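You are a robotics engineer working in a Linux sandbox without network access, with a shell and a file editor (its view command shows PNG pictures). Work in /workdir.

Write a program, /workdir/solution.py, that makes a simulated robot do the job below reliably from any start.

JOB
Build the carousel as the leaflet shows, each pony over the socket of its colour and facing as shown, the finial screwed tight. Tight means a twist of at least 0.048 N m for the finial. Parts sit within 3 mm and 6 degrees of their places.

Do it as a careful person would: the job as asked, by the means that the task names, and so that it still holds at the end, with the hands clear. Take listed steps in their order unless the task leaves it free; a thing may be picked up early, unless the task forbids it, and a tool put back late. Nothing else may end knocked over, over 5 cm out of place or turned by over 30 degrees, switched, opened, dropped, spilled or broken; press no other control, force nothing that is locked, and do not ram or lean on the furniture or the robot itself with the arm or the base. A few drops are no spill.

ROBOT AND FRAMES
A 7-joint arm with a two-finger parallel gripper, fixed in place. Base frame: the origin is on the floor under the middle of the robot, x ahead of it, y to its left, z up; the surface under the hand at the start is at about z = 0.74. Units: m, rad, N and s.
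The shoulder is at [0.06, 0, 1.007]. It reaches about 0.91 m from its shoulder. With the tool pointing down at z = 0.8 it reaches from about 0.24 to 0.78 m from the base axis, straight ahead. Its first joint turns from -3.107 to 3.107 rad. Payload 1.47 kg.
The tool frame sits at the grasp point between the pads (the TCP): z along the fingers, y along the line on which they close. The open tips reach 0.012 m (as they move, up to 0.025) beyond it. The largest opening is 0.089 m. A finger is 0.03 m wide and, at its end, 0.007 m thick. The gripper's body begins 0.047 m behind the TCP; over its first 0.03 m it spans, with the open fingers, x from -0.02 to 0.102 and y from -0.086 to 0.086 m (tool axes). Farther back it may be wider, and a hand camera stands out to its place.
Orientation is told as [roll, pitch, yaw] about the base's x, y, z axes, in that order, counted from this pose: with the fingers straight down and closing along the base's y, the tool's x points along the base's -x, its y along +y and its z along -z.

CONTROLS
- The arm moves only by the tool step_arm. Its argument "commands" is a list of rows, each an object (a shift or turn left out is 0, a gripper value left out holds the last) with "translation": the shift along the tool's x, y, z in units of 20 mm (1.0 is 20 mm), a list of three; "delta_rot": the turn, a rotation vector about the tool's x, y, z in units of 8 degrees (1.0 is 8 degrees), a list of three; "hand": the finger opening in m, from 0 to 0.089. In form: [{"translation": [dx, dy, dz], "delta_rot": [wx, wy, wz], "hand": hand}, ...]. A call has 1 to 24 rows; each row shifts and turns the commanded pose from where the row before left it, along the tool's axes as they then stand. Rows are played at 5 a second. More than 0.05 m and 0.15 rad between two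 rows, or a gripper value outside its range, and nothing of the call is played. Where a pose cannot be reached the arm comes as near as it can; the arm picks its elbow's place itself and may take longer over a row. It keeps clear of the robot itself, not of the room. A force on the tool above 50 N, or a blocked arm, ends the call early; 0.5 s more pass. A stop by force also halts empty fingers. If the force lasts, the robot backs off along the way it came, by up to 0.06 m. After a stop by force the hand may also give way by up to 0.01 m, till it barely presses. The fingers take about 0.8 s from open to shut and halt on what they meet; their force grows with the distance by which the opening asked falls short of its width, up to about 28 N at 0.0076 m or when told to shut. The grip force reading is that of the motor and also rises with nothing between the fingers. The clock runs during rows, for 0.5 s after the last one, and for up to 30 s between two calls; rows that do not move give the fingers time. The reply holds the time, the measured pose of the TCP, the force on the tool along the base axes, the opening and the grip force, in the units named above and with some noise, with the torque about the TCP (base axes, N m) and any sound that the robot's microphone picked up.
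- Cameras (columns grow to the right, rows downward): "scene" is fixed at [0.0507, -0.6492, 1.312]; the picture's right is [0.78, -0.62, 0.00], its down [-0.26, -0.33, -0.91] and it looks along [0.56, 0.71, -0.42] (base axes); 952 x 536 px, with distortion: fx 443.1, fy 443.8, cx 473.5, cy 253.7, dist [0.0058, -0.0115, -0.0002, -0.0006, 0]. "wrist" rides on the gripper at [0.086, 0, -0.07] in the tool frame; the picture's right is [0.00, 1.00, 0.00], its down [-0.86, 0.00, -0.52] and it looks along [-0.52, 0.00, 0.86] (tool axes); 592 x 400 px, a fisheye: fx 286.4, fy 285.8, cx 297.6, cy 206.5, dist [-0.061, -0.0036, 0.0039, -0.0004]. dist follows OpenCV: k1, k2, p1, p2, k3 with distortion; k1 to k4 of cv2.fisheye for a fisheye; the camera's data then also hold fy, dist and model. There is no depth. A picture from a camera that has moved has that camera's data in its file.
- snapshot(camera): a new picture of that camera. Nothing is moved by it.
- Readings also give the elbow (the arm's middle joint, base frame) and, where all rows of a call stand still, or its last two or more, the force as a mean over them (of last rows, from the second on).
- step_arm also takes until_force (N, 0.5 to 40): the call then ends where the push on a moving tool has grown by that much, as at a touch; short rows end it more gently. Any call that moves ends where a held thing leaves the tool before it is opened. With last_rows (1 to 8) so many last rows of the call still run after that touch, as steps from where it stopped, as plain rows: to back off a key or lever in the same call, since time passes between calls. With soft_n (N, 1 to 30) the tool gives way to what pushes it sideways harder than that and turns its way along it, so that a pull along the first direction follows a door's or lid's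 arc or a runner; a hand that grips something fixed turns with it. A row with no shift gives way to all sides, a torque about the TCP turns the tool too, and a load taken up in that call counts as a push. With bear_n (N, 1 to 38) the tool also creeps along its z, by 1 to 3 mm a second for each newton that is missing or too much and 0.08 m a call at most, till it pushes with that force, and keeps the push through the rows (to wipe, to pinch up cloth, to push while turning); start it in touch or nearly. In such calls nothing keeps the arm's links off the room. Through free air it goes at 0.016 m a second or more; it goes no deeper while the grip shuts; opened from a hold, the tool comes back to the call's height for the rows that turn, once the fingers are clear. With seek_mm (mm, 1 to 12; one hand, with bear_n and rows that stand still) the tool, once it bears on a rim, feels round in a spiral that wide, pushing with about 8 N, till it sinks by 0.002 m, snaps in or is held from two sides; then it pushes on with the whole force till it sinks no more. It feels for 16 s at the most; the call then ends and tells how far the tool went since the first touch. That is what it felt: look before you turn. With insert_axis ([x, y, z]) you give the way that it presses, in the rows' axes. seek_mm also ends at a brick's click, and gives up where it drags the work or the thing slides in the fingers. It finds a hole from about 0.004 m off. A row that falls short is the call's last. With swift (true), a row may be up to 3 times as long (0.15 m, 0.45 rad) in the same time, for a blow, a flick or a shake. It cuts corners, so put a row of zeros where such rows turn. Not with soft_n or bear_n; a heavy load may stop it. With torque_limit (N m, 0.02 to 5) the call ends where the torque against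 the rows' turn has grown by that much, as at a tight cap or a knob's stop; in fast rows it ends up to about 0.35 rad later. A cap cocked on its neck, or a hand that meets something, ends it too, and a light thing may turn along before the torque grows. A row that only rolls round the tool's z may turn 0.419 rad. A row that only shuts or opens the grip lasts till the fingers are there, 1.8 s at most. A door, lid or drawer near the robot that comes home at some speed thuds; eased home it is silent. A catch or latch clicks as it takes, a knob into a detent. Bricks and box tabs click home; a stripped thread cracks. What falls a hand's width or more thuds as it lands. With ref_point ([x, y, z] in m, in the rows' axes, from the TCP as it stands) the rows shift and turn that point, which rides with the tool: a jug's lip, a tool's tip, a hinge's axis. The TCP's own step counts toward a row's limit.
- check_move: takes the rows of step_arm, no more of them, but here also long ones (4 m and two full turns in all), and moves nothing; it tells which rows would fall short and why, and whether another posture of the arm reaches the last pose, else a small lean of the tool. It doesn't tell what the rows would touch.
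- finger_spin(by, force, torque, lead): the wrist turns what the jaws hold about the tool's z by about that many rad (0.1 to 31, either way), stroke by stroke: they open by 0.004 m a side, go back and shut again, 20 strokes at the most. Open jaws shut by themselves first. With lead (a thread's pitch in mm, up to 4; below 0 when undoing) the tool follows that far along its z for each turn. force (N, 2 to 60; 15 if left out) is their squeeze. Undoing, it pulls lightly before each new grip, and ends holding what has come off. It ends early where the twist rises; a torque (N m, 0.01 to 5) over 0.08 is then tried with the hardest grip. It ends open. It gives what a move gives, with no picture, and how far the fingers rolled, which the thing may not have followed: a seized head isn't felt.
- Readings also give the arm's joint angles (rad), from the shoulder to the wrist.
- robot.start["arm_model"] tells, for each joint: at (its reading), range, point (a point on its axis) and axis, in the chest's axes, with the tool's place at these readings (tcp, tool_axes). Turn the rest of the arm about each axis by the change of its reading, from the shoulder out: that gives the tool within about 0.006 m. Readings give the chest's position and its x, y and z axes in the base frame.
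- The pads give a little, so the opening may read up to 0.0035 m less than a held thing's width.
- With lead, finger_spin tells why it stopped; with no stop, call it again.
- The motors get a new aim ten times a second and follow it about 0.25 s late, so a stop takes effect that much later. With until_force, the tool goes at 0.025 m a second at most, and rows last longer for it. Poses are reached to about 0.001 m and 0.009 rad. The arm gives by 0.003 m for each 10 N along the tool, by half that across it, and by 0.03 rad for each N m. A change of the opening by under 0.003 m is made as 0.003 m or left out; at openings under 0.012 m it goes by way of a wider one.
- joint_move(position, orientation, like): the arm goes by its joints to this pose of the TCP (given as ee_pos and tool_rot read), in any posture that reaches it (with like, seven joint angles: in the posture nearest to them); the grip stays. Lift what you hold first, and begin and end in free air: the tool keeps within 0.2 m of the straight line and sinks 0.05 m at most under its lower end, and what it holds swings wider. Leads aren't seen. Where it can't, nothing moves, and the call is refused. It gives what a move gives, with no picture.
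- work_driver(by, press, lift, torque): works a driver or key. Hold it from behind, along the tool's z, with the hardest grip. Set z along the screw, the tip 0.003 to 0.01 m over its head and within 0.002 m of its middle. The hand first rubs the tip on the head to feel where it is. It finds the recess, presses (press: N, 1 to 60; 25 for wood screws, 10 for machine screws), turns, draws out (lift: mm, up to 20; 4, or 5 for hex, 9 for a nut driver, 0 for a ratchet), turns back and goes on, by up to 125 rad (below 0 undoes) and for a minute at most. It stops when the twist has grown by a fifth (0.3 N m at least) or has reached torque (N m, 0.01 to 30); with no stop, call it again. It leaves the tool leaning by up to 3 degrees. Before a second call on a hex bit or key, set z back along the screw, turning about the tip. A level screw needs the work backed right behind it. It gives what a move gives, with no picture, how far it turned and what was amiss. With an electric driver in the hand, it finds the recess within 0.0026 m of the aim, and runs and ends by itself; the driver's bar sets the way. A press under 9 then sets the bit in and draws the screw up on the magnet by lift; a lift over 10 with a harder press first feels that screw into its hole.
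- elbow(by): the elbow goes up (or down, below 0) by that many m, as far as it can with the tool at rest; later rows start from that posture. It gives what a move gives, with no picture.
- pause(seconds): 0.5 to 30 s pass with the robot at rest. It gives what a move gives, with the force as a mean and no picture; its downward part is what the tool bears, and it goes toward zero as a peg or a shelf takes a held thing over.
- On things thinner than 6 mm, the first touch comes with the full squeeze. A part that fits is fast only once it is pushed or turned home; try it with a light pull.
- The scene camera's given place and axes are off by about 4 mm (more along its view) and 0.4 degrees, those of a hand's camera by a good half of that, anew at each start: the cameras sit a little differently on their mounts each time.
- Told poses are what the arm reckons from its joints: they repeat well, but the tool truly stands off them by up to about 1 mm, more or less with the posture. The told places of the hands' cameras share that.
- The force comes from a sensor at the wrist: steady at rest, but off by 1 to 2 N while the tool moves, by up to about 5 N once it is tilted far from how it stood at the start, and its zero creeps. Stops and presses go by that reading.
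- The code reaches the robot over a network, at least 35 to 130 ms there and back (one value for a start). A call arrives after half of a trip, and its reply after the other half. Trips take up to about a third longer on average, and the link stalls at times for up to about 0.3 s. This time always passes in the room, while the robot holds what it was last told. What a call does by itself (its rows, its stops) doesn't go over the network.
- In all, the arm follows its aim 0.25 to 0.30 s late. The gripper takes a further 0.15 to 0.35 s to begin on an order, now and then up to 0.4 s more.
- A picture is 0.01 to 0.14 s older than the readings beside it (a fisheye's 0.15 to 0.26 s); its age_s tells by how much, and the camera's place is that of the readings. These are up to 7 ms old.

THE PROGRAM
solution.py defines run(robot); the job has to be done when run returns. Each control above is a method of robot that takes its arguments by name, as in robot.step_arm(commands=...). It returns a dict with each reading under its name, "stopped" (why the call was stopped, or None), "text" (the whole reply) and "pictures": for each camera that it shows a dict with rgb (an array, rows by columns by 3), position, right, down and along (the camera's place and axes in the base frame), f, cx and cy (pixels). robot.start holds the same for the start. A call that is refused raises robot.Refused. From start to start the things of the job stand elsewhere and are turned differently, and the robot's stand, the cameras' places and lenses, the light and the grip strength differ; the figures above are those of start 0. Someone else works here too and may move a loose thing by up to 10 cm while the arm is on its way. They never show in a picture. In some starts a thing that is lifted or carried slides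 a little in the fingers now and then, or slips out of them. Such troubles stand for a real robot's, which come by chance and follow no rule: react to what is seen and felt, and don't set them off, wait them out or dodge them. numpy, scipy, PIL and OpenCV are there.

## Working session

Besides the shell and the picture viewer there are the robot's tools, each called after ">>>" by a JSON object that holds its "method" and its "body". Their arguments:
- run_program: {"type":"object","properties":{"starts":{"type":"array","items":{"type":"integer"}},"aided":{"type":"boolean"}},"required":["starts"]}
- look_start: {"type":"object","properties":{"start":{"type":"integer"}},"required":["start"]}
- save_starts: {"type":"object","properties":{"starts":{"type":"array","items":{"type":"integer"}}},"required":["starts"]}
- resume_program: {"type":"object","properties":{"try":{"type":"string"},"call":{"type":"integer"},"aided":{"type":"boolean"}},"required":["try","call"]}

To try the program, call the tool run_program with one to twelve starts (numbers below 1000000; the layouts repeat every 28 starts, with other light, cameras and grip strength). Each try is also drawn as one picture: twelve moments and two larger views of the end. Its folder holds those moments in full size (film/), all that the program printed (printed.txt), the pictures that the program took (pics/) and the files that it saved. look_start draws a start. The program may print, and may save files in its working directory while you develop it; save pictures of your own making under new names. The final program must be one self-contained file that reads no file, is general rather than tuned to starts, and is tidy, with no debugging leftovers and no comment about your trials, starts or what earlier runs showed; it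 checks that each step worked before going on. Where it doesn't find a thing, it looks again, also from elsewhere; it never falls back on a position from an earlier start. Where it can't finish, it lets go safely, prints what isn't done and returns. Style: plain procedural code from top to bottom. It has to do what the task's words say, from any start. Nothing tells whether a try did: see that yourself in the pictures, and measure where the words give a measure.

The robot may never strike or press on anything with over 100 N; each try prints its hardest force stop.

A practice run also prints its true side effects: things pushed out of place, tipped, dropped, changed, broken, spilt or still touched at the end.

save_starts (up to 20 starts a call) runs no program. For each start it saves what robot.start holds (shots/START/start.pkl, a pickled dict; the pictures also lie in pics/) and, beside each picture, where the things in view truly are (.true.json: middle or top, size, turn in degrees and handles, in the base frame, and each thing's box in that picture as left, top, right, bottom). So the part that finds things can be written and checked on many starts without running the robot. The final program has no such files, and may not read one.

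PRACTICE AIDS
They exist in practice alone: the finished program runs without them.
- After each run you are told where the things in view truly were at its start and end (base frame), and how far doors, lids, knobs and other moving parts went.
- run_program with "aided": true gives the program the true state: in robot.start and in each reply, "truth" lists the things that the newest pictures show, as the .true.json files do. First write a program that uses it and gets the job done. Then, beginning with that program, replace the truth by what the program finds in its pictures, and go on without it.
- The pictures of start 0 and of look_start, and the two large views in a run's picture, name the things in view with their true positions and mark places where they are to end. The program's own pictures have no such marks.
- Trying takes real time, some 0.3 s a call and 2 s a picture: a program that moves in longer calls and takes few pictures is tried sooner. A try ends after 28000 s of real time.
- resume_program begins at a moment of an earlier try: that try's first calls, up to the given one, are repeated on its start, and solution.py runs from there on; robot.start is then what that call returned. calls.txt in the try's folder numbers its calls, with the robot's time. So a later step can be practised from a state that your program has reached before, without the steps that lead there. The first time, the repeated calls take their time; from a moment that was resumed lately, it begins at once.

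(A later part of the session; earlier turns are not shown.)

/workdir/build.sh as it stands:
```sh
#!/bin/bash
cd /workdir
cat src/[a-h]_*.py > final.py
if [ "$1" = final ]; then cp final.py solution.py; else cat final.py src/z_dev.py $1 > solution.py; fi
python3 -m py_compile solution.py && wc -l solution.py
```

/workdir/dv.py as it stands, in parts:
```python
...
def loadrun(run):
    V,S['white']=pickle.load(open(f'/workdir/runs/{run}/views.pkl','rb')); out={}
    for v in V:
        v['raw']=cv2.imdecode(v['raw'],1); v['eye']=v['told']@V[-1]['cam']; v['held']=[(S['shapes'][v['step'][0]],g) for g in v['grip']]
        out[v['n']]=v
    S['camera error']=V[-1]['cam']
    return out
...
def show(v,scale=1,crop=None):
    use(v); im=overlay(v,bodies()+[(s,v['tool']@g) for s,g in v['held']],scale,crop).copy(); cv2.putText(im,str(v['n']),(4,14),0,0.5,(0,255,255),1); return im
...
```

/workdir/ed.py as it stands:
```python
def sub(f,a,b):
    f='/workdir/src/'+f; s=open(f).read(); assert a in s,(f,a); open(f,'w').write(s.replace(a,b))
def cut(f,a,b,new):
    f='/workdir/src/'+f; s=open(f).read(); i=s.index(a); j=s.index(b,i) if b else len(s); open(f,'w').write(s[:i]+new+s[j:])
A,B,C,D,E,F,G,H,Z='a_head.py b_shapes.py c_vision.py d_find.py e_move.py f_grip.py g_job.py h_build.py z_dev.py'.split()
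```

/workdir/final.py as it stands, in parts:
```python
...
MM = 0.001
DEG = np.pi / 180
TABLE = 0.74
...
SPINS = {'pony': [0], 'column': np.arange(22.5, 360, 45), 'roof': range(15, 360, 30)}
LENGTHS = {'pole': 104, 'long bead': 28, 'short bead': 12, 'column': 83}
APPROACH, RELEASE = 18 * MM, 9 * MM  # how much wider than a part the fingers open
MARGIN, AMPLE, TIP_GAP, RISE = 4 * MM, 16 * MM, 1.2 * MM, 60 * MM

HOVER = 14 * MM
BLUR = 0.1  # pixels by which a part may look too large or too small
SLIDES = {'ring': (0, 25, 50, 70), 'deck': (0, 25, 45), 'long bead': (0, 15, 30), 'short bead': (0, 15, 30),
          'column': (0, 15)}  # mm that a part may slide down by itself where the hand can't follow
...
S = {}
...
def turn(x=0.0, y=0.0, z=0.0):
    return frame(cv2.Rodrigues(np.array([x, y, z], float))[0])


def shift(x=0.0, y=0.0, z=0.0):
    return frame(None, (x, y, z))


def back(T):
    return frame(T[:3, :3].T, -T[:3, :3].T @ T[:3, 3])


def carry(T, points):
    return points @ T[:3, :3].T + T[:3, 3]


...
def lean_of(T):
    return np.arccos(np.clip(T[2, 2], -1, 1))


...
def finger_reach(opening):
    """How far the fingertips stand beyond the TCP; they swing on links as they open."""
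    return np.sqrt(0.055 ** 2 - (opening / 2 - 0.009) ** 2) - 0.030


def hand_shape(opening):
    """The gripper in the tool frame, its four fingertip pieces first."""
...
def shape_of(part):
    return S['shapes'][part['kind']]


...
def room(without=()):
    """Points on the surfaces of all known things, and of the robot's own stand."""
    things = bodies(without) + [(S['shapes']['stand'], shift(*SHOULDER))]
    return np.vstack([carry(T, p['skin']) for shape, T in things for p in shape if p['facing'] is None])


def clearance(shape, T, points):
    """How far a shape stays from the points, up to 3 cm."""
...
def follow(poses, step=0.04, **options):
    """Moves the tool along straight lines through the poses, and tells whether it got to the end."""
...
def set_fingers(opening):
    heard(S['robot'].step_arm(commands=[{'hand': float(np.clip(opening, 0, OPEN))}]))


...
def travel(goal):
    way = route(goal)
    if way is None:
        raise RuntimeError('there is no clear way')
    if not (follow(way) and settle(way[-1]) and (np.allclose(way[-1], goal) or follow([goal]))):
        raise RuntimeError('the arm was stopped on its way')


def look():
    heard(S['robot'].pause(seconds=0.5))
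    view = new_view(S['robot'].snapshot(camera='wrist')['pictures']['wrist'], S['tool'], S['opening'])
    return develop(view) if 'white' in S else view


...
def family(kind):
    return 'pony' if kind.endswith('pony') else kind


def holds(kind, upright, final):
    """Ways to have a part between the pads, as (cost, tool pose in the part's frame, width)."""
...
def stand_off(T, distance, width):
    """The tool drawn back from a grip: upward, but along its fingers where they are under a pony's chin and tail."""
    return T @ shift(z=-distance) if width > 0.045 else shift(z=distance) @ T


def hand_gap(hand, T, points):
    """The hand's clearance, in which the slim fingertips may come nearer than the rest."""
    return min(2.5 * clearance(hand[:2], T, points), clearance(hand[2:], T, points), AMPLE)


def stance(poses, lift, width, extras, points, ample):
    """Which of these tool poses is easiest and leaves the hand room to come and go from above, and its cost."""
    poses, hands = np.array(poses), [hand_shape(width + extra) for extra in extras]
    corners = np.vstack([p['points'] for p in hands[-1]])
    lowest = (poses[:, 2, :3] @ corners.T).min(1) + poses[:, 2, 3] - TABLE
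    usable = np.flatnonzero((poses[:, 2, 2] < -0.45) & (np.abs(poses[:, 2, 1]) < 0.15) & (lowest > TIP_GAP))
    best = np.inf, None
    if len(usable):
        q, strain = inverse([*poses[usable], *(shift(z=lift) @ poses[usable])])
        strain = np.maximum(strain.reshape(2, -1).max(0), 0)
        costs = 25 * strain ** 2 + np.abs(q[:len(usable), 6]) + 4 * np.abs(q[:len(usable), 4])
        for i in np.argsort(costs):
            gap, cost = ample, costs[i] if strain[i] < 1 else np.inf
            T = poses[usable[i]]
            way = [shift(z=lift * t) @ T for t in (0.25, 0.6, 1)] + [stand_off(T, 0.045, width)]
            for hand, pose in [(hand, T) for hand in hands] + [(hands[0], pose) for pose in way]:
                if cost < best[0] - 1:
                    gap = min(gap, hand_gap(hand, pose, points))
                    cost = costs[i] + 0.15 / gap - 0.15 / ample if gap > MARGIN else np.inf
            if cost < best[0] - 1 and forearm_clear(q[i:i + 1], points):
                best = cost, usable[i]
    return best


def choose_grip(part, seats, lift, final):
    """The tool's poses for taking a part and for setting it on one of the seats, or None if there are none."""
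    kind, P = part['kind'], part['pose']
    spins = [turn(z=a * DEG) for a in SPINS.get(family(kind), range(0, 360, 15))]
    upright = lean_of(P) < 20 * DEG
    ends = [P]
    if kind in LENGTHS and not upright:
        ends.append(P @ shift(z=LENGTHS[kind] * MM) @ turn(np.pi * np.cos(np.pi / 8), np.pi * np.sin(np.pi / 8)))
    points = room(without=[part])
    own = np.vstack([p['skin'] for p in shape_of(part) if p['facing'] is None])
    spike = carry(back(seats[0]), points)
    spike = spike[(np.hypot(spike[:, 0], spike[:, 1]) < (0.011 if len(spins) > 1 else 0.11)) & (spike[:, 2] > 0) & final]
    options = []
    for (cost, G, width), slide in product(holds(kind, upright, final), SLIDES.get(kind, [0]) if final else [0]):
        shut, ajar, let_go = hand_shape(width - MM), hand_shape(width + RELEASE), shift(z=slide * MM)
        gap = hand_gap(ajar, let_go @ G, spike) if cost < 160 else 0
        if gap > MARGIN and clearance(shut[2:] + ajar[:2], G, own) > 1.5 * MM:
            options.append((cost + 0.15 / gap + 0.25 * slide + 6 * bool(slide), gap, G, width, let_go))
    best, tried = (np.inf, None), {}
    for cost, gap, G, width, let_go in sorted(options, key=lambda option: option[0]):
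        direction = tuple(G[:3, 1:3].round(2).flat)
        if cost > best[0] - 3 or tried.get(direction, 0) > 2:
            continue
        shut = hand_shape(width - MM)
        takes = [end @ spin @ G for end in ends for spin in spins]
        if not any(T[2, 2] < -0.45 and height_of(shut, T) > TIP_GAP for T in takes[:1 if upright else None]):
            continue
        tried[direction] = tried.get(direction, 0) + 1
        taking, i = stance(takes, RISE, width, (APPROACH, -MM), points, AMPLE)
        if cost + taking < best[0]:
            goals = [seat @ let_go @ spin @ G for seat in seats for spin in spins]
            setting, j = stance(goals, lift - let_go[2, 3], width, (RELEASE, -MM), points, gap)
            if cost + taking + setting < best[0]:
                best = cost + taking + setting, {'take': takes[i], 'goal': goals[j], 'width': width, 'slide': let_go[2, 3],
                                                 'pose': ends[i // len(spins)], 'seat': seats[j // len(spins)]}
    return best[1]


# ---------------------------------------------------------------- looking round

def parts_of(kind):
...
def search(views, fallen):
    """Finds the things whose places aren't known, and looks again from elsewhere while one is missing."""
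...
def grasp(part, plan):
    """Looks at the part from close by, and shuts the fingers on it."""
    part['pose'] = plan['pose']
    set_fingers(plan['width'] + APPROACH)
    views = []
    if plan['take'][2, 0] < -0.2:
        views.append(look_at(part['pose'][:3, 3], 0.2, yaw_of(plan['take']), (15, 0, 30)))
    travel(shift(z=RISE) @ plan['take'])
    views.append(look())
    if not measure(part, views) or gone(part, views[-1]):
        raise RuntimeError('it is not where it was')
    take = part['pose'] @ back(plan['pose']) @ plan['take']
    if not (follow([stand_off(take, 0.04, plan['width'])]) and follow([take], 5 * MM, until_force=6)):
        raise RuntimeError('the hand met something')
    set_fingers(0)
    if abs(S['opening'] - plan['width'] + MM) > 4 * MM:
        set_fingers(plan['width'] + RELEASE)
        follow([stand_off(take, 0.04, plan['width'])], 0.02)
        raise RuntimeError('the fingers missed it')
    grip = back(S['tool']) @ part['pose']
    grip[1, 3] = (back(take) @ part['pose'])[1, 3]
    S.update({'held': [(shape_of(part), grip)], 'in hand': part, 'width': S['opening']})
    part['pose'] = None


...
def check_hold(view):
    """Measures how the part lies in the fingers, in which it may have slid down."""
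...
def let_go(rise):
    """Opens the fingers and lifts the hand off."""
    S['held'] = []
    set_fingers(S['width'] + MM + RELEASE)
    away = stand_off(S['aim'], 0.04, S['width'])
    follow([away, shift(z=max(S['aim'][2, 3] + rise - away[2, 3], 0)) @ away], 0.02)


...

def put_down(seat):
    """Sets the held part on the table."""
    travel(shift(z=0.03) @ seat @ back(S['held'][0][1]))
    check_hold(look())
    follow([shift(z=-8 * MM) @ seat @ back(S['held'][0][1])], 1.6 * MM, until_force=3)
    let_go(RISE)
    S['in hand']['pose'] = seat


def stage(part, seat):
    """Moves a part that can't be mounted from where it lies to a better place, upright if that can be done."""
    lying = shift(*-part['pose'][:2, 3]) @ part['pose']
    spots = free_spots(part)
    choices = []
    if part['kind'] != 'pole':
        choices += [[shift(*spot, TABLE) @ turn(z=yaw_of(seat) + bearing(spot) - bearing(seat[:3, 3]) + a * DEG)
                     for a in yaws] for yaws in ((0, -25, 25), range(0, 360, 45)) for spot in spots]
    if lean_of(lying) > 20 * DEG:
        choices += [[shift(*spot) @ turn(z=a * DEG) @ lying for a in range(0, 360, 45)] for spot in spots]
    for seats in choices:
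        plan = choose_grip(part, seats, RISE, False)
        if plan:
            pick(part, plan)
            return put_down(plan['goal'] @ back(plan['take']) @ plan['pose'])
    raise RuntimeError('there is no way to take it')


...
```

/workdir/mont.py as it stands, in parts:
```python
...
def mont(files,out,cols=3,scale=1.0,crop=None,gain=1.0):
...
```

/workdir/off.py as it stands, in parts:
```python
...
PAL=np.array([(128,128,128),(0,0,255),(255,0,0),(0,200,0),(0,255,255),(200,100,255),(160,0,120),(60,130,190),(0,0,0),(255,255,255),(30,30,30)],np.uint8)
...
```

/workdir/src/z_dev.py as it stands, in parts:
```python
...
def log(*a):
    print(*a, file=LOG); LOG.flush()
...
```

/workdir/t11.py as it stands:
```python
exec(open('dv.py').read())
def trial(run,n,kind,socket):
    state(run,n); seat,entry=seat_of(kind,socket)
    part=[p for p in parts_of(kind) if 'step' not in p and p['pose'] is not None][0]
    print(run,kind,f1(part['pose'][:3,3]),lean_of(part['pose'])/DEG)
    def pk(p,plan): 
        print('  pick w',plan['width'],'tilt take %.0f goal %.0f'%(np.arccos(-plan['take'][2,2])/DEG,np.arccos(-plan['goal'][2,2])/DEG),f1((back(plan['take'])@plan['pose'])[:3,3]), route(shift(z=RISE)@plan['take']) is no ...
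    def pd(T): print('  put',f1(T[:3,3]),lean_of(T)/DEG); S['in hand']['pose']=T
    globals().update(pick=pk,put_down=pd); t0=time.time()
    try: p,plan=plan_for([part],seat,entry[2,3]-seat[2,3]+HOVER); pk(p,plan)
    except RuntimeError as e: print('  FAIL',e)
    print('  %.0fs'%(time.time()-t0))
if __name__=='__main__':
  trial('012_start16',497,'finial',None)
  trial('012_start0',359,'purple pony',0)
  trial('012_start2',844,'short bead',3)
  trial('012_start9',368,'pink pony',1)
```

```bash
cd /workdir && python3 - <<'E'
from ed import *
cut(F,"def choose_grip(",None,'''def choose_grip(part, seats, lift, final):
    """The tool's poses for taking a part and for setting it on one of the seats, or None if there are none.

    A pony that is only to be moved may be taken with the hand rolled, so that it tips into line with the pads.
    """
    kind, P = part['kind'], part['pose']
    spins = [turn(z=a * DEG) for a in SPINS.get(family(kind), range(0, 360, 15))]
    upright = lean_of(P) < 20 * DEG
    ends = [P]
    if kind in LENGTHS and not upright:
        ends.append(P @ shift(z=LENGTHS[kind] * MM) @ turn(np.pi * np.cos(np.pi / 8), np.pi * np.sin(np.pi / 8)))
    points = room(without=[part])
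    own = np.vstack([p['skin'] for p in shape_of(part) if p['facing'] is None])
    spike = carry(back(seats[0]), points)
    spike = spike[(np.hypot(spike[:, 0], spike[:, 1]) < (0.011 if len(spins) > 1 else 0.11)) & (spike[:, 2] > 0) & final]
    slides = SLIDES.get(kind, [0]) if final else DROPS.get(kind, [0])
    rolls = (0, -10, 10, -18, 18, -26, 26) if family(kind) == 'pony' and upright and not final else (0,)
    options = []
    for (cost, G, width), slide in product(holds(kind, upright, final), slides):
        shut, ajar = hand_shape(width - MM), hand_shape(width + RELEASE)
        gap = hand_gap(ajar, shift(z=slide * MM) @ G, spike) if cost < 160 else 0
        if gap > MARGIN and clearance(shut[2:] + ajar[:2], G, own) > 1.5 * MM:
            options += [(cost + 0.15 / gap + 0.25 * slide + 6 * bool(slide) + 1.5 * abs(roll), gap, G, width, slide, roll)
                        for roll in rolls if not roll or width < LENGTHWISE]
    best, tried = (np.inf, None), {}
    for cost, gap, G, width, slide, roll in sorted(options, key=lambda option: option[0]):
        direction = (*G[:3, 1:3].round(2).flat, roll)
        if cost > best[0] - 3 or tried.get(direction, 0) > 2:
            continue
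        tip = carry(G, np.array([0, 0, finger_reach(width)]))
        tipped = shift(*tip) @ turn(x=roll * DEG) @ shift(*-tip)
        wider = APPROACH + abs(roll) * MM
        takes = [end @ spin @ tipped @ G for end in ends for spin in spins]
        goals = [shift(z=slide * MM) @ seat @ spin @ G for seat in seats for spin in spins]
        if not (len(workable(takes, width, (wider, -MM))) and len(workable(goals, width, (RELEASE, -MM)))):
            continue
        tried[direction] = tried.get(direction, 0) + 1
        taking, i = stance(takes, RISE, width, (wider, -MM), points, AMPLE)
        if cost + taking < best[0]:
            setting, j = stance(goals, lift - slide * MM, width, (RELEASE, -MM), points, gap)
            if cost + taking + setting < best[0]:
                best = cost + taking + setting, {
                    'pose': ends[i // len(spins)], 'take': takes[i], 'tipped': tipped, 'goal': goals[j],
                    'rest': goals[j] @ back(spins[i % len(spins)] @ G), 'width': width, 'open': width + wider,
                    'slide': slide * MM}
    return best[1]
''')
cut(F,"def stance(","    best = np.inf, None",'''def workable(poses, width, extras):
    """Which of these tool poses come from above and keep the hand, shut or open, off the table."""
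    poses = np.array(poses)
    corners = np.vstack([p['points'] for extra in extras for p in hand_shape(width + extra)])
    lowest = (poses[:, 2, :3] @ corners.T).min(1) + poses[:, 2, 3] - TABLE
    level = np.abs(poses[:, 2, 1]) < (0.15 if len(poses) > 1 else 0.5)
    return np.flatnonzero((poses[:, 2, 2] < -0.45) & level & (lowest > TIP_GAP))


def stance(poses, lift, width, extras, points, ample):
    """Which of these tool poses is easiest and leaves the hand room to come and go from above, and its cost."""
    poses, usable = np.array(poses), workable(poses, width, extras)
    hands = [hand_shape(width + extra) for extra in extras]
''')
sub(F,"if width > 0.045 else","if width > LENGTHWISE else")
sub(A,"HOVER = 14 * MM","LENGTHWISE = 45 * MM  # a grip wider than this is one on a pony's chest and tail\nDROPS = {'short bead': (0, 4, 7), 'finial': (0, 4)}  # mm that a part may drop where it is set on the table\nHOVER = 14 * MM")
sub(H,"    set_fingers(plan['width'] + APPROACH)\n","    set_fingers(plan['open'])\n")
sub(H,"""    grip = back(S['tool']) @ part['pose']
    grip[1, 3] = (back(take) @ part['pose'])[1, 3]""","""    grip = back(S['tool']) @ part['pose'] @ plan['tipped']
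    grip[1, 3] = (back(take) @ part['pose'] @ plan['tipped'])[1, 3]""")
cut(H,"def put_down(","def stage(",'''def put_down(seat, drop=0):
    """Sets the held part on the table, or lets it go just above."""
    travel(shift(z=0.03) @ seat @ back(S['held'][0][1]))
    check_hold(look())
    follow([shift(z=0 if drop else -6 * MM) @ seat @ back(S['held'][0][1])], 1.6 * MM, until_force=3)
    let_go(RISE)
    S['in hand']['pose'] = shift(z=-drop) @ seat


''')
sub(H,"put_down(plan['goal'] @ back(plan['take']) @ plan['pose'])","put_down(plan['rest'], plan['slide'])")
E
sed -i 's/def pd(T): print/def pd(T,d=0): T=shift(z=-d)@T; print/' t11.py; python3 t11.py
```

```text
012_start16 finial (222.5 228.2 740.0) 0.0
  pick w 0.026000000000000002 tilt take 20 goal 20 (8.8 0.0 27.2) True
  put (135.1 474.1 740.0) 0.0
  pick w 0.026000000000000002 tilt take 0 goal 0 (0.0 0.0 28.9) True
  3s
012_start0 purple pony (704.3 -390.6 740.0) 0.0
  pick w 0.016 tilt take 18 goal 0 (0.0 -3.7 36.4) True
  put (445.8 -250.5 740.0) 0.0
  pick w 0.016 tilt take 10 goal 10 (-17.4 0.0 52.6) True
  7s
012_start2 short bead (483.5 340.2 749.3) 89.9999999996625
  pick w 0.012 tilt take 0 goal 0 (-5.0 6.0 17.9) True
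  put (232.0 448.1 749.3) 89.9999999996625
  pick w 0.019 tilt take 30 goal 60 (-6.1 0.0 25.5) True
  put (232.0 448.1 740.0) 1.2074182697257333e-06
  pick w 0.019 tilt take 0 goal 0 (0.0 0.0 27.0) True
  43s
012_start9 pink pony (664.8 514.6 740.0) 0.0
  pick w 0.016 tilt take 22 goal 20 (3.1 2.2 39.5) True
  put (498.5 195.2 740.0) 0.0
  pick w 0.016 tilt take 5 goal 5 (-20.2 -0.0 56.9) True
  8s
```

```bash
cd /workdir && ./build.sh && cat > sm.py <<'E'
import sys,re,glob
for d in sorted(glob.glob('/workdir/runs/%s_start*'%sys.argv[1])):
    L=open(d+'/log.txt').read().splitlines(); step=''; out=[]; hops=0
    for l in L:
        if l.startswith('STEP'):
            if hops: out.append('%s hops%d'%(step,hops))
            step=' '.join(l.split()[1:-3]).replace(' None',''); hops=0
        if re.match(r'  #\d+ step \d+ 3 ',l) and float(re.search(r'e \(\S+ \S+ (\S+)\)',l)[1])>5.5 and int(l.split()[2])>9 and 'finial' not in step: hops+=1
        if l.startswith('!!!'): out.append(l[4:70])
        if 'SOUND' in l and 'thud' not in l: out.append(l.strip()[:50])
        if 'stageplan tilt' in l: out.append('stage '+step)
        if 'Error' in l: out.append(l[:100])
    print(d.split('/')[-1],L[-1][4:],'|',' | '.join(out))
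E
```

```text
1448 solution.py
```

>>> {"method": "run_program", "body": {"starts": [0,2,9,3,5,11], "aided": true}}

```text
start 0: the program ran to its end; ended at 1280 s after 700 calls; force stops 0; side effects: none; picture: runs/013_start0/film.png
truly, at the start (base frame, m): carousel foot middle [0.475, -0.046, 0.84], turned 177.0 degrees; bearing ring middle [0.643, 0.067, 0.744], turned 26.0 degrees; carousel deck middle [0.656, 0.293, 0.757], turned 166.0 degrees; carousel pole middle [0.582, -0.204, 0.797], turned -97.0 degrees; short bead middle [0.467, -0.373, 0.746], turned 71.0 degrees; wooden pony middle [0.324, -0.283, 0.768], turned 97.0 degrees; carousel pole middle [0.577, -0.247, 0.797], turned -97.0 degrees; long bead middle [0.644, -0.204, 0.754], turned -9.0 degrees; wooden pony middle [0.616, -0.084, 0.768], turned -61.0 degrees; carousel pole middle [0.571, -0.291, 0.797], turned -97.0 degrees; short bead middle [0.395, -0.327, 0.746], turned 172.0 degrees; wooden pony middle [0.297, -0.126, 0.768], turned 118.0 degrees; carousel pole middle [0.566, -0.335, 0.797], turned -97.0 degrees; long bead middle [0.271, -0.273, 0.754], turned -180.0 degrees; wooden pony middle [0.707, -0.388, 0.768], turned 44.0 degrees; striped column middle [0.512, 0.252, 0.781], turned -144.0 degrees
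truly, at the end (base frame, m): carousel foot middle [0.476, -0.046, 0.84], turned 177.0 degrees; carousel deck middle [0.476, -0.046, 0.783], turned 9.0 degrees; carousel pole middle [0.42, -0.055, 0.827], turned -95.0 degrees; short bead middle [0.531, -0.038, 0.793], turned 92.0 degrees; wooden pony middle [0.414, 0.053, 0.748], turned -167.0 degrees; carousel pole middle [0.467, 0.009, 0.827], turned -97.0 degrees; long bead middle [0.467, 0.009, 0.801], turned -52.0 degrees; wooden pony middle [0.616, -0.084, 0.768], turned -61.0 degrees; carousel pole middle [0.531, -0.038, 0.827], turned -33.0 degrees; short bead middle [0.421, -0.055, 0.793], turned 171.0 degrees; wooden pony middle [0.297, -0.126, 0.768], turned 118.0 degrees; carousel pole middle [0.485, -0.102, 0.827], turned -98.0 degrees; long bead middle [0.485, -0.102, 0.801], turned -57.0 degrees; wooden pony middle [0.488, -0.101, 0.829], turned 9.0 degrees; striped column middle [0.512, 0.252, 0.781], turned -144.0 degrees; striped canopy middle [0.357, 0.335, 0.765], turned -85.0 degrees
pink pony: it is not on its seat
pink pony: it is not where it was
pink pony: it is not where it was
pink pony: it is not where it was
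pink pony: it is not where it was
pink pony: it is not where it was
Not mounted: pink pony, green pony, yellow pony, column, roof, finial

start 2: the program ran to its end; ended at 1289 s after 629 calls; force stops 0; side effects: none; picture: runs/013_start2/film.png
truly, at the start (base frame, m): carousel foot middle [0.337, 0.371, 0.84], turned -45.0 degrees; bearing ring middle [0.228, 0.27, 0.744], turned -87.0 degrees; carousel deck middle [0.262, 0.564, 0.757], turned -46.0 degrees; carousel pole middle [0.54, 0.36, 0.797], turned -54.0 degrees; short bead middle [0.486, 0.502, 0.746], turned 32.0 degrees; wooden pony middle [0.568, 0.032, 0.768], turned 123.0 degrees; carousel pole middle [0.565, 0.324, 0.797], turned -54.0 degrees; long bead middle [0.602, 0.395, 0.754], turned 103.0 degrees; wooden pony middle [0.413, 0.172, 0.768], turned -38.0 degrees; carousel pole middle [0.591, 0.289, 0.797], turned -54.0 degrees; short bead middle [0.684, 0.304, 0.746], turned -40.0 degrees; wooden pony middle [0.434, 0.527, 0.768], turned 44.0 degrees; carousel pole middle [0.617, 0.253, 0.797], turned -54.0 degrees; long bead middle [0.735, 0.231, 0.754], turned 38.0 degrees; wooden pony middle [0.393, 0.094, 0.768], turned 19.0 degrees; striped column middle [0.338, 0.742, 0.781], turned 155.0 degrees
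truly, at the end (base frame, m): carousel foot middle [0.336, 0.369, 0.84], turned -46.0 degrees; carousel deck middle [0.336, 0.369, 0.783], turned -103.0 degrees; wooden pony middle [0.327, 0.313, 0.813], turned -15.0 degrees; carousel pole middle [0.391, 0.356, 0.827], turned -73.0 degrees; long bead middle [0.282, 0.381, 0.801], turned 128.0 degrees; wooden pony middle [0.392, 0.358, 0.829], turned 76.0 degrees; carousel pole middle [0.324, 0.314, 0.827], turned 30.0 degrees; short bead middle [0.324, 0.314, 0.793], turned 48.0 degrees; wooden pony middle [0.345, 0.424, 0.813], turned 167.0 degrees; long bead middle [0.391, 0.356, 0.801], turned -157.0 degrees; wooden pony middle [0.281, 0.378, 0.829], turned -103.0 degrees; striped column middle [0.336, 0.369, 0.841], turned -150.0 degrees; striped canopy middle [0.336, 0.369, 0.908], turned 107.0 degrees; finial middle [0.336, 0.369, 0.948], turned 64.0 degrees; pole stand middle [0.578, 0.306, 0.752], turned -54.0 degrees; leaflet middle [0.655, 0.54, 0.873], turned -48.0 degrees
roof: it slipped from the fingers
The carousel is built and the finial is tight.

start 9: the program ran to its end; ended at 1347 s after 628 calls; force stops 0; side effects: none; picture: runs/013_start9/film.png
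truly, at the start (base frame, m): carousel foot middle [0.437, 0.382, 0.84], turned 140.0 degrees; bearing ring middle [0.171, 0.44, 0.744], turned -17.0 degrees; carousel deck middle [0.29, 0.718, 0.757], turned 161.0 degrees; carousel pole middle [0.582, 0.436, 0.797], turned -45.0 degrees; short bead middle [0.473, 0.188, 0.746], turned 7.0 degrees; wooden pony middle [0.669, 0.516, 0.768], turned 26.0 degrees; carousel pole middle [0.614, 0.405, 0.797], turned -45.0 degrees; long bead middle [0.754, 0.446, 0.754], turned 113.0 degrees; wooden pony middle [0.677, 0.194, 0.768], turned -81.0 degrees; carousel pole middle [0.645, 0.374, 0.797], turned -45.0 degrees; short bead middle [0.402, 0.61, 0.746], turned 169.0 degrees; wooden pony middle [0.551, 0.582, 0.768], turned 38.0 degrees; carousel pole middle [0.676, 0.343, 0.797], turned -45.0 degrees; long bead middle [0.496, 0.264, 0.754], turned 174.0 degrees; wooden pony middle [0.365, 0.254, 0.768], turned 134.0 degrees; striped column middle [0.416, 0.546, 0.781], turned 150.0 degrees
truly, at the end (base frame, m): carousel foot middle [0.437, 0.381, 0.84], turned 140.0 degrees; carousel deck middle [0.437, 0.381, 0.783], turned 70.0 degrees; striped canopy middle [0.437, 0.381, 0.908], turned -139.0 degrees; finial middle [0.437, 0.381, 0.948], turned -171.0 degrees; pole stand middle [0.63, 0.389, 0.752], turned -45.0 degrees
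The carousel is built and the finial is tight.

start 3: the program ran to its end; ended at 497 s after 303 calls; force stops 0; side effects: none; picture: runs/013_start3/film.png
truly, at the start (base frame, m): carousel foot middle [0.469, 0.335, 0.84], turned -49.0 degrees; bearing ring middle [0.32, 0.4, 0.744], turned -174.0 degrees; carousel deck middle [0.394, 0.572, 0.757], turned -35.0 degrees; carousel pole middle [0.629, 0.229, 0.797], turned -32.0 degrees; short bead middle [0.809, 0.22, 0.746], turned -136.0 degrees; wooden pony middle [0.871, 0.133, 0.768], turned 101.0 degrees; carousel pole middle [0.666, 0.205, 0.797], turned -32.0 degrees; long bead middle [0.618, 0.294, 0.754], turned -121.0 degrees; wooden pony middle [0.759, 0.061, 0.768], turned 172.0 degrees; carousel pole middle [0.703, 0.182, 0.797], turned -32.0 degrees; short bead middle [0.708, 0.367, 0.746], turned -79.0 degrees; wooden pony middle [0.574, 0.038, 0.768], turned 51.0 degrees; carousel pole middle [0.74, 0.158, 0.797], turned -32.0 degrees; long bead middle [0.562, 0.154, 0.754], turned -75.0 degrees; wooden pony middle [0.378, 0.203, 0.768], turned -105.0 degrees; striped column middle [0.205, 0.666, 0.781], turned -162.0 degrees
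truly, at the end (base frame, m): carousel foot middle [0.468, 0.336, 0.84], turned -49.0 degrees; carousel deck middle [0.468, 0.336, 0.783], turned -93.0 degrees; carousel pole middle [0.629, 0.229, 0.797], turned -32.0 degrees; short bead middle [0.809, 0.22, 0.746], turned -136.0 degrees; wooden pony middle [0.871, 0.133, 0.768], turned 101.0 degrees; carousel pole middle [0.666, 0.205, 0.797], turned -32.0 degrees; long bead middle [0.618, 0.294, 0.754], turned -121.0 degrees; wooden pony middle [0.759, 0.061, 0.768], turned 172.0 degrees; carousel pole middle [0.703, 0.182, 0.797], turned -32.0 degrees; short bead middle [0.708, 0.367, 0.746], turned -79.0 degrees; wooden pony middle [0.574, 0.038, 0.768], turned 51.0 degrees; carousel pole middle [0.74, 0.158, 0.797], turned -32.0 degrees; long bead middle [0.562, 0.154, 0.754], turned -75.0 degrees; wooden pony middle [0.378, 0.203, 0.768], turned -105.0 degrees; striped column middle [0.205, 0.666, 0.781], turned -162.0 degrees; striped canopy middle [0.101, 0.517, 0.765], turned -50.0 degrees
pole: it is not where it was
pole: it is not where it was
pole: it is not where it was
pole: it is not where it was
pole: it is not where it was
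pole: it is not where it was
Not mounted: pole, pole, pole, pole, long bead, short bead, long bead, short bead, purple pony, pink pony, green pony, yellow pony, column, roof, finial

start 5: the program ran to its end; ended at 711 s after 439 calls; force stops 0; side effects: none; picture: runs/013_start5/film.png
truly, at the start (base frame, m): carousel foot middle [0.43, 0.362, 0.84], turned -43.0 degrees; bearing ring middle [0.411, 0.131, 0.744], turned -87.0 degrees; carousel deck middle [0.377, 0.588, 0.757], turned -54.0 degrees; carousel pole middle [0.573, 0.471, 0.797], turned -43.0 degrees; short bead middle [0.638, 0.037, 0.746], turned -127.0 degrees; wooden pony middle [0.457, 0.206, 0.768], turned -159.0 degrees; carousel pole middle [0.606, 0.441, 0.797], turned -43.0 degrees; long bead middle [0.53, 0.279, 0.754], turned -63.0 degrees; wooden pony middle [0.711, 0.158, 0.768], turned -5.0 degrees; carousel pole middle [0.638, 0.412, 0.797], turned -43.0 degrees; short bead middle [0.504, 0.144, 0.746], turned -147.0 degrees; wooden pony middle [0.289, 0.421, 0.768], turned 93.0 degrees; carousel pole middle [0.67, 0.382, 0.797], turned -43.0 degrees; long bead middle [0.567, 0.021, 0.754], turned -152.0 degrees; wooden pony middle [0.543, 0.24, 0.768], turned -135.0 degrees; striped column middle [0.213, 0.728, 0.781], turned 71.0 degrees
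truly, at the end (base frame, m): carousel foot middle [0.431, 0.36, 0.84], turned -43.0 degrees; carousel deck middle [0.431, 0.359, 0.783], turned -118.0 degrees; carousel pole middle [0.573, 0.471, 0.797], turned -43.0 degrees; short bead middle [0.638, 0.037, 0.746], turned -127.0 degrees; wooden pony middle [0.457, 0.206, 0.768], turned -159.0 degrees; carousel pole middle [0.606, 0.441, 0.797], turned -43.0 degrees; long bead middle [0.53, 0.279, 0.754], turned -63.0 degrees; wooden pony middle [0.711, 0.158, 0.768], turned -5.0 degrees; carousel pole middle [0.638, 0.412, 0.797], turned -43.0 degrees; short bead middle [0.504, 0.144, 0.746], turned -147.0 degrees; wooden pony middle [0.289, 0.421, 0.768], turned 93.0 degrees; carousel pole middle [0.67, 0.382, 0.797], turned -43.0 degrees; long bead middle [0.567, 0.021, 0.754], turned -152.0 degrees; wooden pony middle [0.543, 0.24, 0.768], turned -135.0 degrees; striped column middle [0.213, 0.728, 0.781], turned 71.0 degrees; striped canopy middle [0.122, 0.533, 0.765], turned -29.0 degrees
pole: it is not where it was
pole: it found no way there; nothing moved
pole: it is nowhere to be seen
pole: it found no way there; nothing moved
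pole: it is nowhere to be seen
pole: it found no way there; nothing moved
pole: it is nowhere to be seen
pole: it found no way there; nothing moved
pole: it is nowhere to be seen
pole: it found no way there; nothing moved
pole: it is nowhere to be seen
pole: it found no way there; nothing moved
Not mounted: pole, pole, pole, pole, long bead, short bead, long bead, short bead, purple pony, pink pony, green pony, yellow pony, column, roof, finial

start 11: the program ran to its end; ended at 1872 s after 1133 calls; force stops 0; side effects: none; picture: runs/013_start11/film.png
truly, at the start (base frame, m): carousel foot middle [0.357, 0.424, 0.84], turned -41.0 degrees; bearing ring middle [0.155, 0.349, 0.744], turned 168.0 degrees; carousel deck middle [0.199, 0.595, 0.757], turned -47.0 degrees; carousel pole middle [0.508, 0.31, 0.797], turned -41.0 degrees; short bead middle [0.429, 0.29, 0.746], turned -8.0 degrees; wooden pony middle [0.717, 0.27, 0.768], turned -167.0 degrees; carousel pole middle [0.542, 0.281, 0.797], turned -41.0 degrees; long bead middle [0.488, 0.236, 0.754], turned 26.0 degrees; wooden pony middle [0.393, 0.156, 0.768], turned 44.0 degrees; carousel pole middle [0.575, 0.252, 0.797], turned -41.0 degrees; short bead middle [0.395, 0.214, 0.746], turned -89.0 degrees; wooden pony middle [0.313, 0.241, 0.768], turned 79.0 degrees; carousel pole middle [0.608, 0.224, 0.797], turned -41.0 degrees; long bead middle [0.54, 0.18, 0.754], turned -137.0 degrees; wooden pony middle [0.622, 0.148, 0.768], turned -120.0 degrees; striped column middle [0.032, 0.776, 0.781], turned -46.0 degrees
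truly, at the end (base frame, m): carousel foot middle [0.355, 0.425, 0.84], turned -42.0 degrees; carousel deck middle [0.354, 0.425, 0.783], turned -28.0 degrees; carousel pole middle [0.305, 0.451, 0.827], turned -90.0 degrees; short bead middle [0.404, 0.399, 0.793], turned 116.0 degrees; wooden pony middle [0.405, 0.402, 0.813], turned 63.0 degrees; carousel pole middle [0.381, 0.475, 0.827], turned 29.0 degrees; long bead middle [0.381, 0.474, 0.801], turned -145.0 degrees; wooden pony middle [0.379, 0.476, 0.829], turned 151.0 degrees; carousel pole middle [0.404, 0.399, 0.827], turned -30.0 degrees; short bead middle [0.305, 0.451, 0.793], turned -7.0 degrees; wooden pony middle [0.159, 0.466, 0.768], turned -101.0 degrees; carousel pole middle [0.328, 0.376, 0.827], turned 17.0 degrees; long bead middle [0.328, 0.376, 0.801], turned -83.0 degrees; wooden pony middle [0.33, 0.374, 0.829], turned -28.0 degrees; striped column middle [0.032, 0.776, 0.781], turned -46.0 degrees; striped canopy middle [0.019, 0.606, 0.765], turned -52.0 degrees
yellow pony: there is no grip that serves
yellow pony: there is no grip that serves
yellow pony: there is no grip that serves
yellow pony: there is no grip that serves
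yellow pony: there is no grip that serves
yellow pony: there is no grip that serves
Not mounted: yellow pony, column, roof, finial
```

View /workdir/runs/013_start2/film.png

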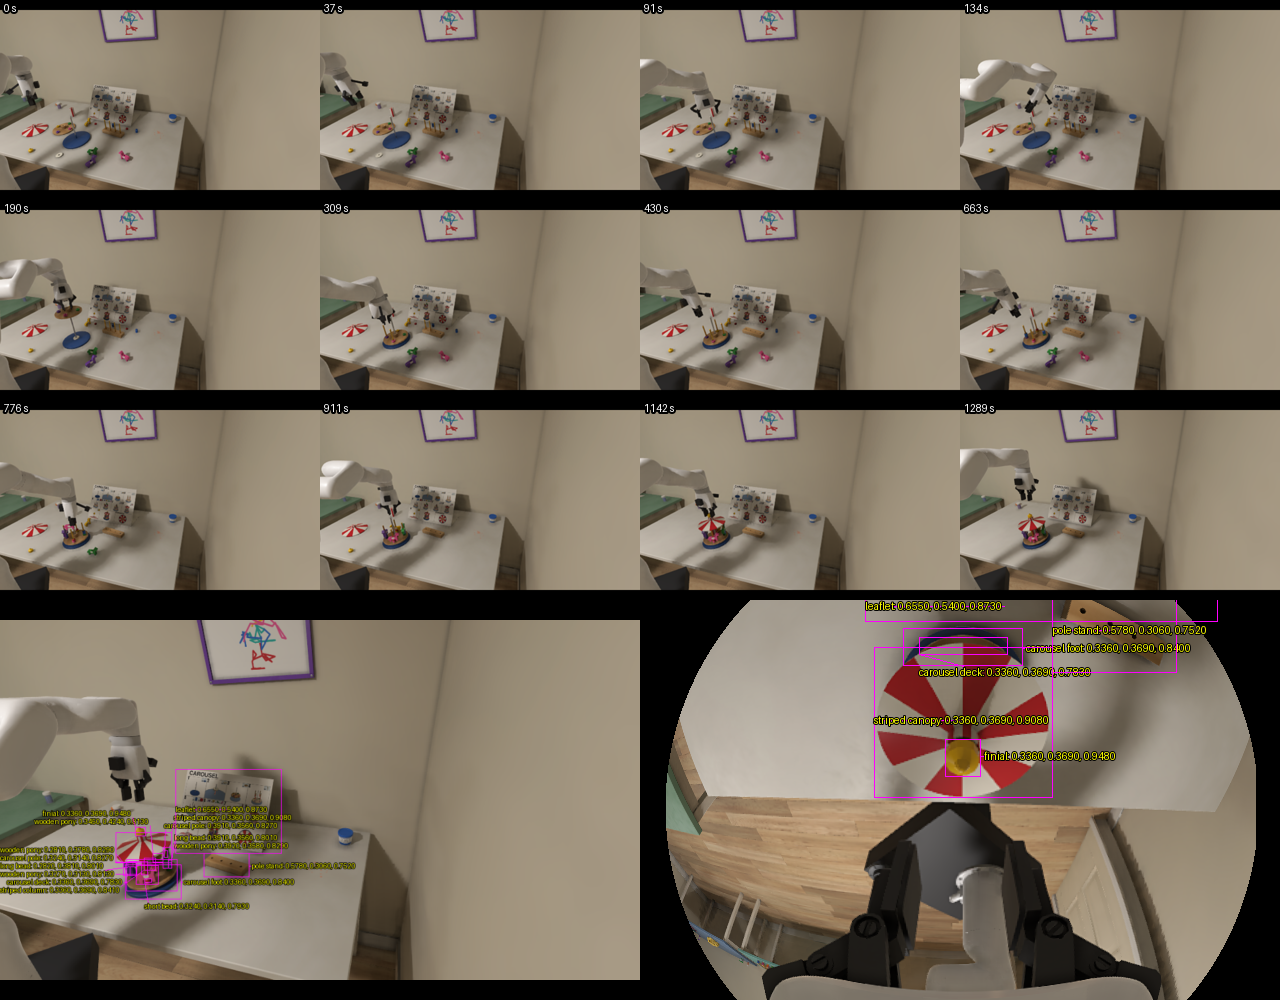

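```bash
cd /workdir && python3 sm.py 013 | cut -c1-420; grep -m1 -A24 "STEP pink" runs/013_start0/log.txt | cut -c1-150; for s in 3 5; do grep -m1 -A6 "STEP pole" runs/013_start$s/log.txt | cut -c1-480; done; grep -m1 -A14 "STEP roof" runs/013_start2/log.txt | cut -c1-150
```

```text
013_start0 t=1280 real=1073 mounted 11 | stage purple pony 0 | purple pony 0 hops1 | #459 pink pony it is not on its seat | stage pink pony 1 | #511 pink pony it is not where it was | stage pink pony 1 | #552 pink pony it is not where it was | stage pink pony 1 | #593 pink pony it is not where it was | stage pink pony 1 | #634 pink pony it is not where it was | stage pink pony 1 | #675 pink pony it is not where it wa
013_start11 t=1872 real=1661 mounted 13 | deck hops1 | pole 3 hops1 | short bead 1 hops1 | stage pink pony 1 | pink pony 1 hops1 | stage yellow pony 3 | stage yellow pony 3 | stage yellow pony 3 | stage yellow pony 3 | #597 yellow pony there is no grip that serves | yellow pony 3 hops3 | stage yellow pony 3 | stage yellow pony 3 | stage yellow pony 3 | stage yellow pony 3 | #699 yellow pony there is no grip that serv
013_start2 t=1289 real=1515 mounted 17 | #542 roof it slipped from the fingers
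013_start3 t=497 real=335 mounted 2 | #123 pole it is not where it was | #154 pole it is not where it was | #185 pole it is not where it was | #216 pole it is not where it was | #247 pole it is not where it was | #278 pole it is not where it was
013_start5 t=711 real=483 mounted 2 | #127 pole it is not where it was | #179 pole it found no way there; nothing moved | #179 pole it is nowhere to be seen | #231 pole it found no way there; nothing moved | #231 pole it is nowhere to be seen | #283 pole it found no way there; nothing moved | #283 pole it is nowhere to be seen | #335 pole it found no way there; nothing moved | #335 pole it is nowhere to be seen | #38
013_start9 t=1347 real=1555 mounted 17 | pole 3 hops1 | stage pink pony 1 | pink pony 1 hops1 | stage yellow pony 3 | yellow pony 3 hops1
STEP pink pony 1 #418 t=746 real=659
  #426 measure base True 0.89 420 d (-0.5 -0.2 -0.0) -0.6 err(0.2 -0.2 0.3) tilt 0/0.0
  #426 pole 0.69 err(-0.0 -0.8 -0.3) tilt 0/0.4
  plan tilt -5 slide 0 org (-20 0 57) j7 (-2.3 -1.9) 1.1s
  #432 measure pink pony True 0.75 142 d (0.6 0.4 0.0) 0.4 err(0.9 -0.6 0.0) tilt 0/0.0 dyaw -0
  #442 hold 0.04/0.52 112 d (3.4 0.2 14.4) (-0.0 2.3 0.0) w 16.0 err(2.2 -3.6 2.5) tilt 3/2.2 dyaw 0
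  #442 measure base True 0.85 221 d (0.0 -0.6 0.0) 0.6 err(0.2 -0.8 0.3) tilt 0/0.0
  #445 step 14 8 at (517 1 896) e (0.6 1.0 37.3) F (0.0 0.7 -0.1) w 16.0  stopped in row 9: the force on
  #451 measure base True 0.68 228 d (-0.3 0.3 0.0) -3.3 err(-0.1 -0.5 0.3) tilt 0/0.0
  #451 confirm 0.00 114 d (0.0 0.0 0.0) yaw -90.0 err(43.2 75.2 -15.6) tilt 0/0.0 dyaw 12
  #455 measure base True 0.78 228 d (0.1 -0.6 -0.0) -12.0 err(0.1 -1.1 0.3) tilt 0/0.0
  #455 confirm 0.05 120 d (-0.0 0.0 -0.2) yaw -5.3 err(43.2 65.3 -15.8) tilt 0/0.0 dyaw 84
  #459 measure base True 0.87 214 d (0.1 0.9 -0.0) 1.0 err(0.1 -0.1 0.3) tilt 0/0.0
  #459 confirm 0.00 86 d (0.0 0.0 0.0) yaw -135.0 err(45.8 62.4 -15.6) tilt 0/0.0 dyaw -44
!!! #459 pink pony it is not on its seat
STEP pink pony 1 #459 t=811 real=725
  #463 measure base True 0.87 224 d (-0.1 -0.2 -0.0) -0.7 err(0.0 -0.4 0.3) tilt 0/0.0
  #463 confirm 0.01 83 d (-0.0 0.0 0.0) yaw -74.6 err(46.2 64.5 -15.6) tilt 0/0.0 dyaw 15
  #467 measure base True 0.93 223 d (0.1 -0.5 -0.0) -0.2 err(0.1 -0.9 0.3) tilt 0/0.0
  #467 confirm 0.08 120 d (-0.0 0.0 -0.0) yaw -20.7 err(44.1 65.5 -15.7) tilt 0/0.0 dyaw 69
  #471 measure base True 0.85 219 d (0.0 0.6 -0.0) 1.0 err(0.1 -0.3 0.3) tilt 0/0.0
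  #471 confirm 0.00 84 d (-0.0 0.0 0.0) yaw -150.0 err(45.3 61.7 -15.6) tilt 0/0.0 dyaw -59
  #495 search ~base 0.59 | ~roof 0.86 | ~rack 0.94 | ~column 0.75 | ~green  0.86 | ~yellow 0.85 | ~finial 0.83 | pink po 0.45(383 56 748)90
STEP pink pony 1 #495 t=862 real=758
  #504 measure base True 0.90 420 d (-0.6 0.2 0.0) -0.7 err(-0.1 -0.6 0.3) tilt 0/0.0
STEP pole 0 #118 t=212 real=156
  plan tilt 15 slide 0 org (-20 0 88) j7 (0.7 1.4) 1.6s
  #123 measure pole False 0.36 44 d (-0.2 -0.3 0.0) -0.0 err(2.0 1.6 0.0) tilt 0/0.0
!!! #123 pole it is not where it was
STEP pole 0 #123 t=223 real=163
  #148 search ~base 0.79 | ~roof 0.81 | ~rack 0.95 | ~column 0.43 | ~purple 0.79 | ~pink p 0.45 | ~green  0.84 | ~yellow 0.84 | ~finial 0.79 | ~long b 0.88 | ~short  0.74 | ~long b 0.84 | ~short  0.79 | ~pole 0.60 | ~pole 0.57 | ~pole 0.47 | ~pole 0.52
STEP pole 0 #148 t=255 real=184
STEP pole 0 #122 t=219 real=162
  plan tilt 20 slide 0 org (-30 0 95) j7 (-0.4 2.4) 1.4s
  #127 measure pole False 0.15 34 d (-0.3 0.3 -0.0) -0.0 err(3.1 -0.9 -0.0) tilt 0/0.0
!!! #127 pole it is not where it was
STEP pole 0 #127 t=227 real=167
!!! #179 pole it found no way there; nothing moved
STEP pole 0 #179 t=306 real=218
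STEP roof None #533 t=957 real=901
  plan tilt 10 slide 0 org (-8 0 57) j7 (-0.2 -0.2) 1.3s
  #538 measure roof True 0.96 521 d (-0.4 0.8 0.0) -0.2 
  #542 step 5  at (69 663 818) e (0.3 -0.2 -0.1) F (0.2 0.4 -1.2) w 0.0  stopped in row 5: the held thing left the tool; the commanded pose is now the
!!! #542 roof it slipped from the fingers
STEP roof None #542 t=972 real=911
  #568 search ~base 0.47 | ~rack 0.90 | ~finial 0.75 | roof 0.78(70 664 740)0
STEP roof None #568 t=1013 real=939
  plan tilt 10 slide 0 org (-8 0 57) j7 (-0.2 -0.2) 1.2s
  #573 measure roof True 0.96 519 d (-0.6 0.9 -0.0) -0.1 
  #583 hold 0.91/0.92 493 d (-0.0 0.6 0.1) (-0.1 -0.1 -0.0) w 28.7 
  #583 measure base False 0.00 0 d (0.0 0.0 0.0) 0.0 err(1.1 -1.1 0.6) tilt 0/0.0
  #587 step 6 3 at (335 366 941) e (-0.5 0.2 3.2) F (1.8 2.4 -2.1) w 28.7  stopped in row 6: the force on
  #593 measure base True 0.46 162 d (-0.5 0.0 0.0) 0.3 err(0.6 -1.1 0.6) tilt 0/0.0
  #593 confirm 0.97 473 d (0.2 0.1 -0.3) yaw 29.5 
```

```bash
cd /workdir && sed -n 1,4p runs/013_start5/log.txt | cut -c1-330; grep -m1 -A6 "#504 measure" runs/013_start0/log.txt | cut -c1-150; sed -n '176,179p' runs/013_start5/calls.txt; cat > t8.py <<'E'
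exec(open('dv.py').read())
ims=[]
for run,ns,c in (('013_start3',(123,),(190,40,410,260)),('013_start5',(127,),(190,40,410,260)),('013_start0',(442,511),(190,110,410,330))):
  V=loadrun(run)
  for n in ns:
    v=V[n]; im=show(v,1.5,None)[int(c[1]*1.5):int(c[3]*1.5),int(c[0]*1.5):int(c[2]*1.5)]
    ims.append(np.vstack([im,cv2.resize(PAL[v['labels'][c[1]:c[3],c[0]:c[2]]],im.shape[1::-1],interpolation=0)]))
mont(ims,'v/a.png',4)
E
python3 t8.py
```

```text
  #25 search foot 0.93 | roof 0.75 | deck 0.77 | leaflet 0.55 | full ra 0.76 | column 0.59 | purple  0.76 | pink po 0.82 | green p 0.79 | yellow  0.77 | finial 0.75 | long be 0.83 | short b 0.79 | long be 0.76 | short b 0.72 | ring 0.67
cam (-0.1 1.4 2.5) (-2.8 0.7 2.9)
  #54 measure deck True 0.89 836 d (-0.4 -0.2 -0.1) 0.0 err(-0.2 -0.5 -0.1) tilt 0/0.0
  #54 measure foot True 0.98 468 d (-0.6 0.1 0.1) 0.0 err(-0.7 -0.1 0.6) tilt 0/0.0
  #504 measure base True 0.90 420 d (-0.6 0.2 0.0) -0.7 err(-0.1 -0.6 0.3) tilt 0/0.0
  #504 pole 0.70 err(0.5 -0.0 -0.2) tilt 0/0.6
  plan none 0.7s
  stageplan none 2.2s
  stageplan none 2.1s
  stageplan none 2.1s
  stageplan none 2.1s
176 302.4 s pause
177 302.5 s snapshot
178 305.8 s step_arm
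179 311.6 s step_arm
```

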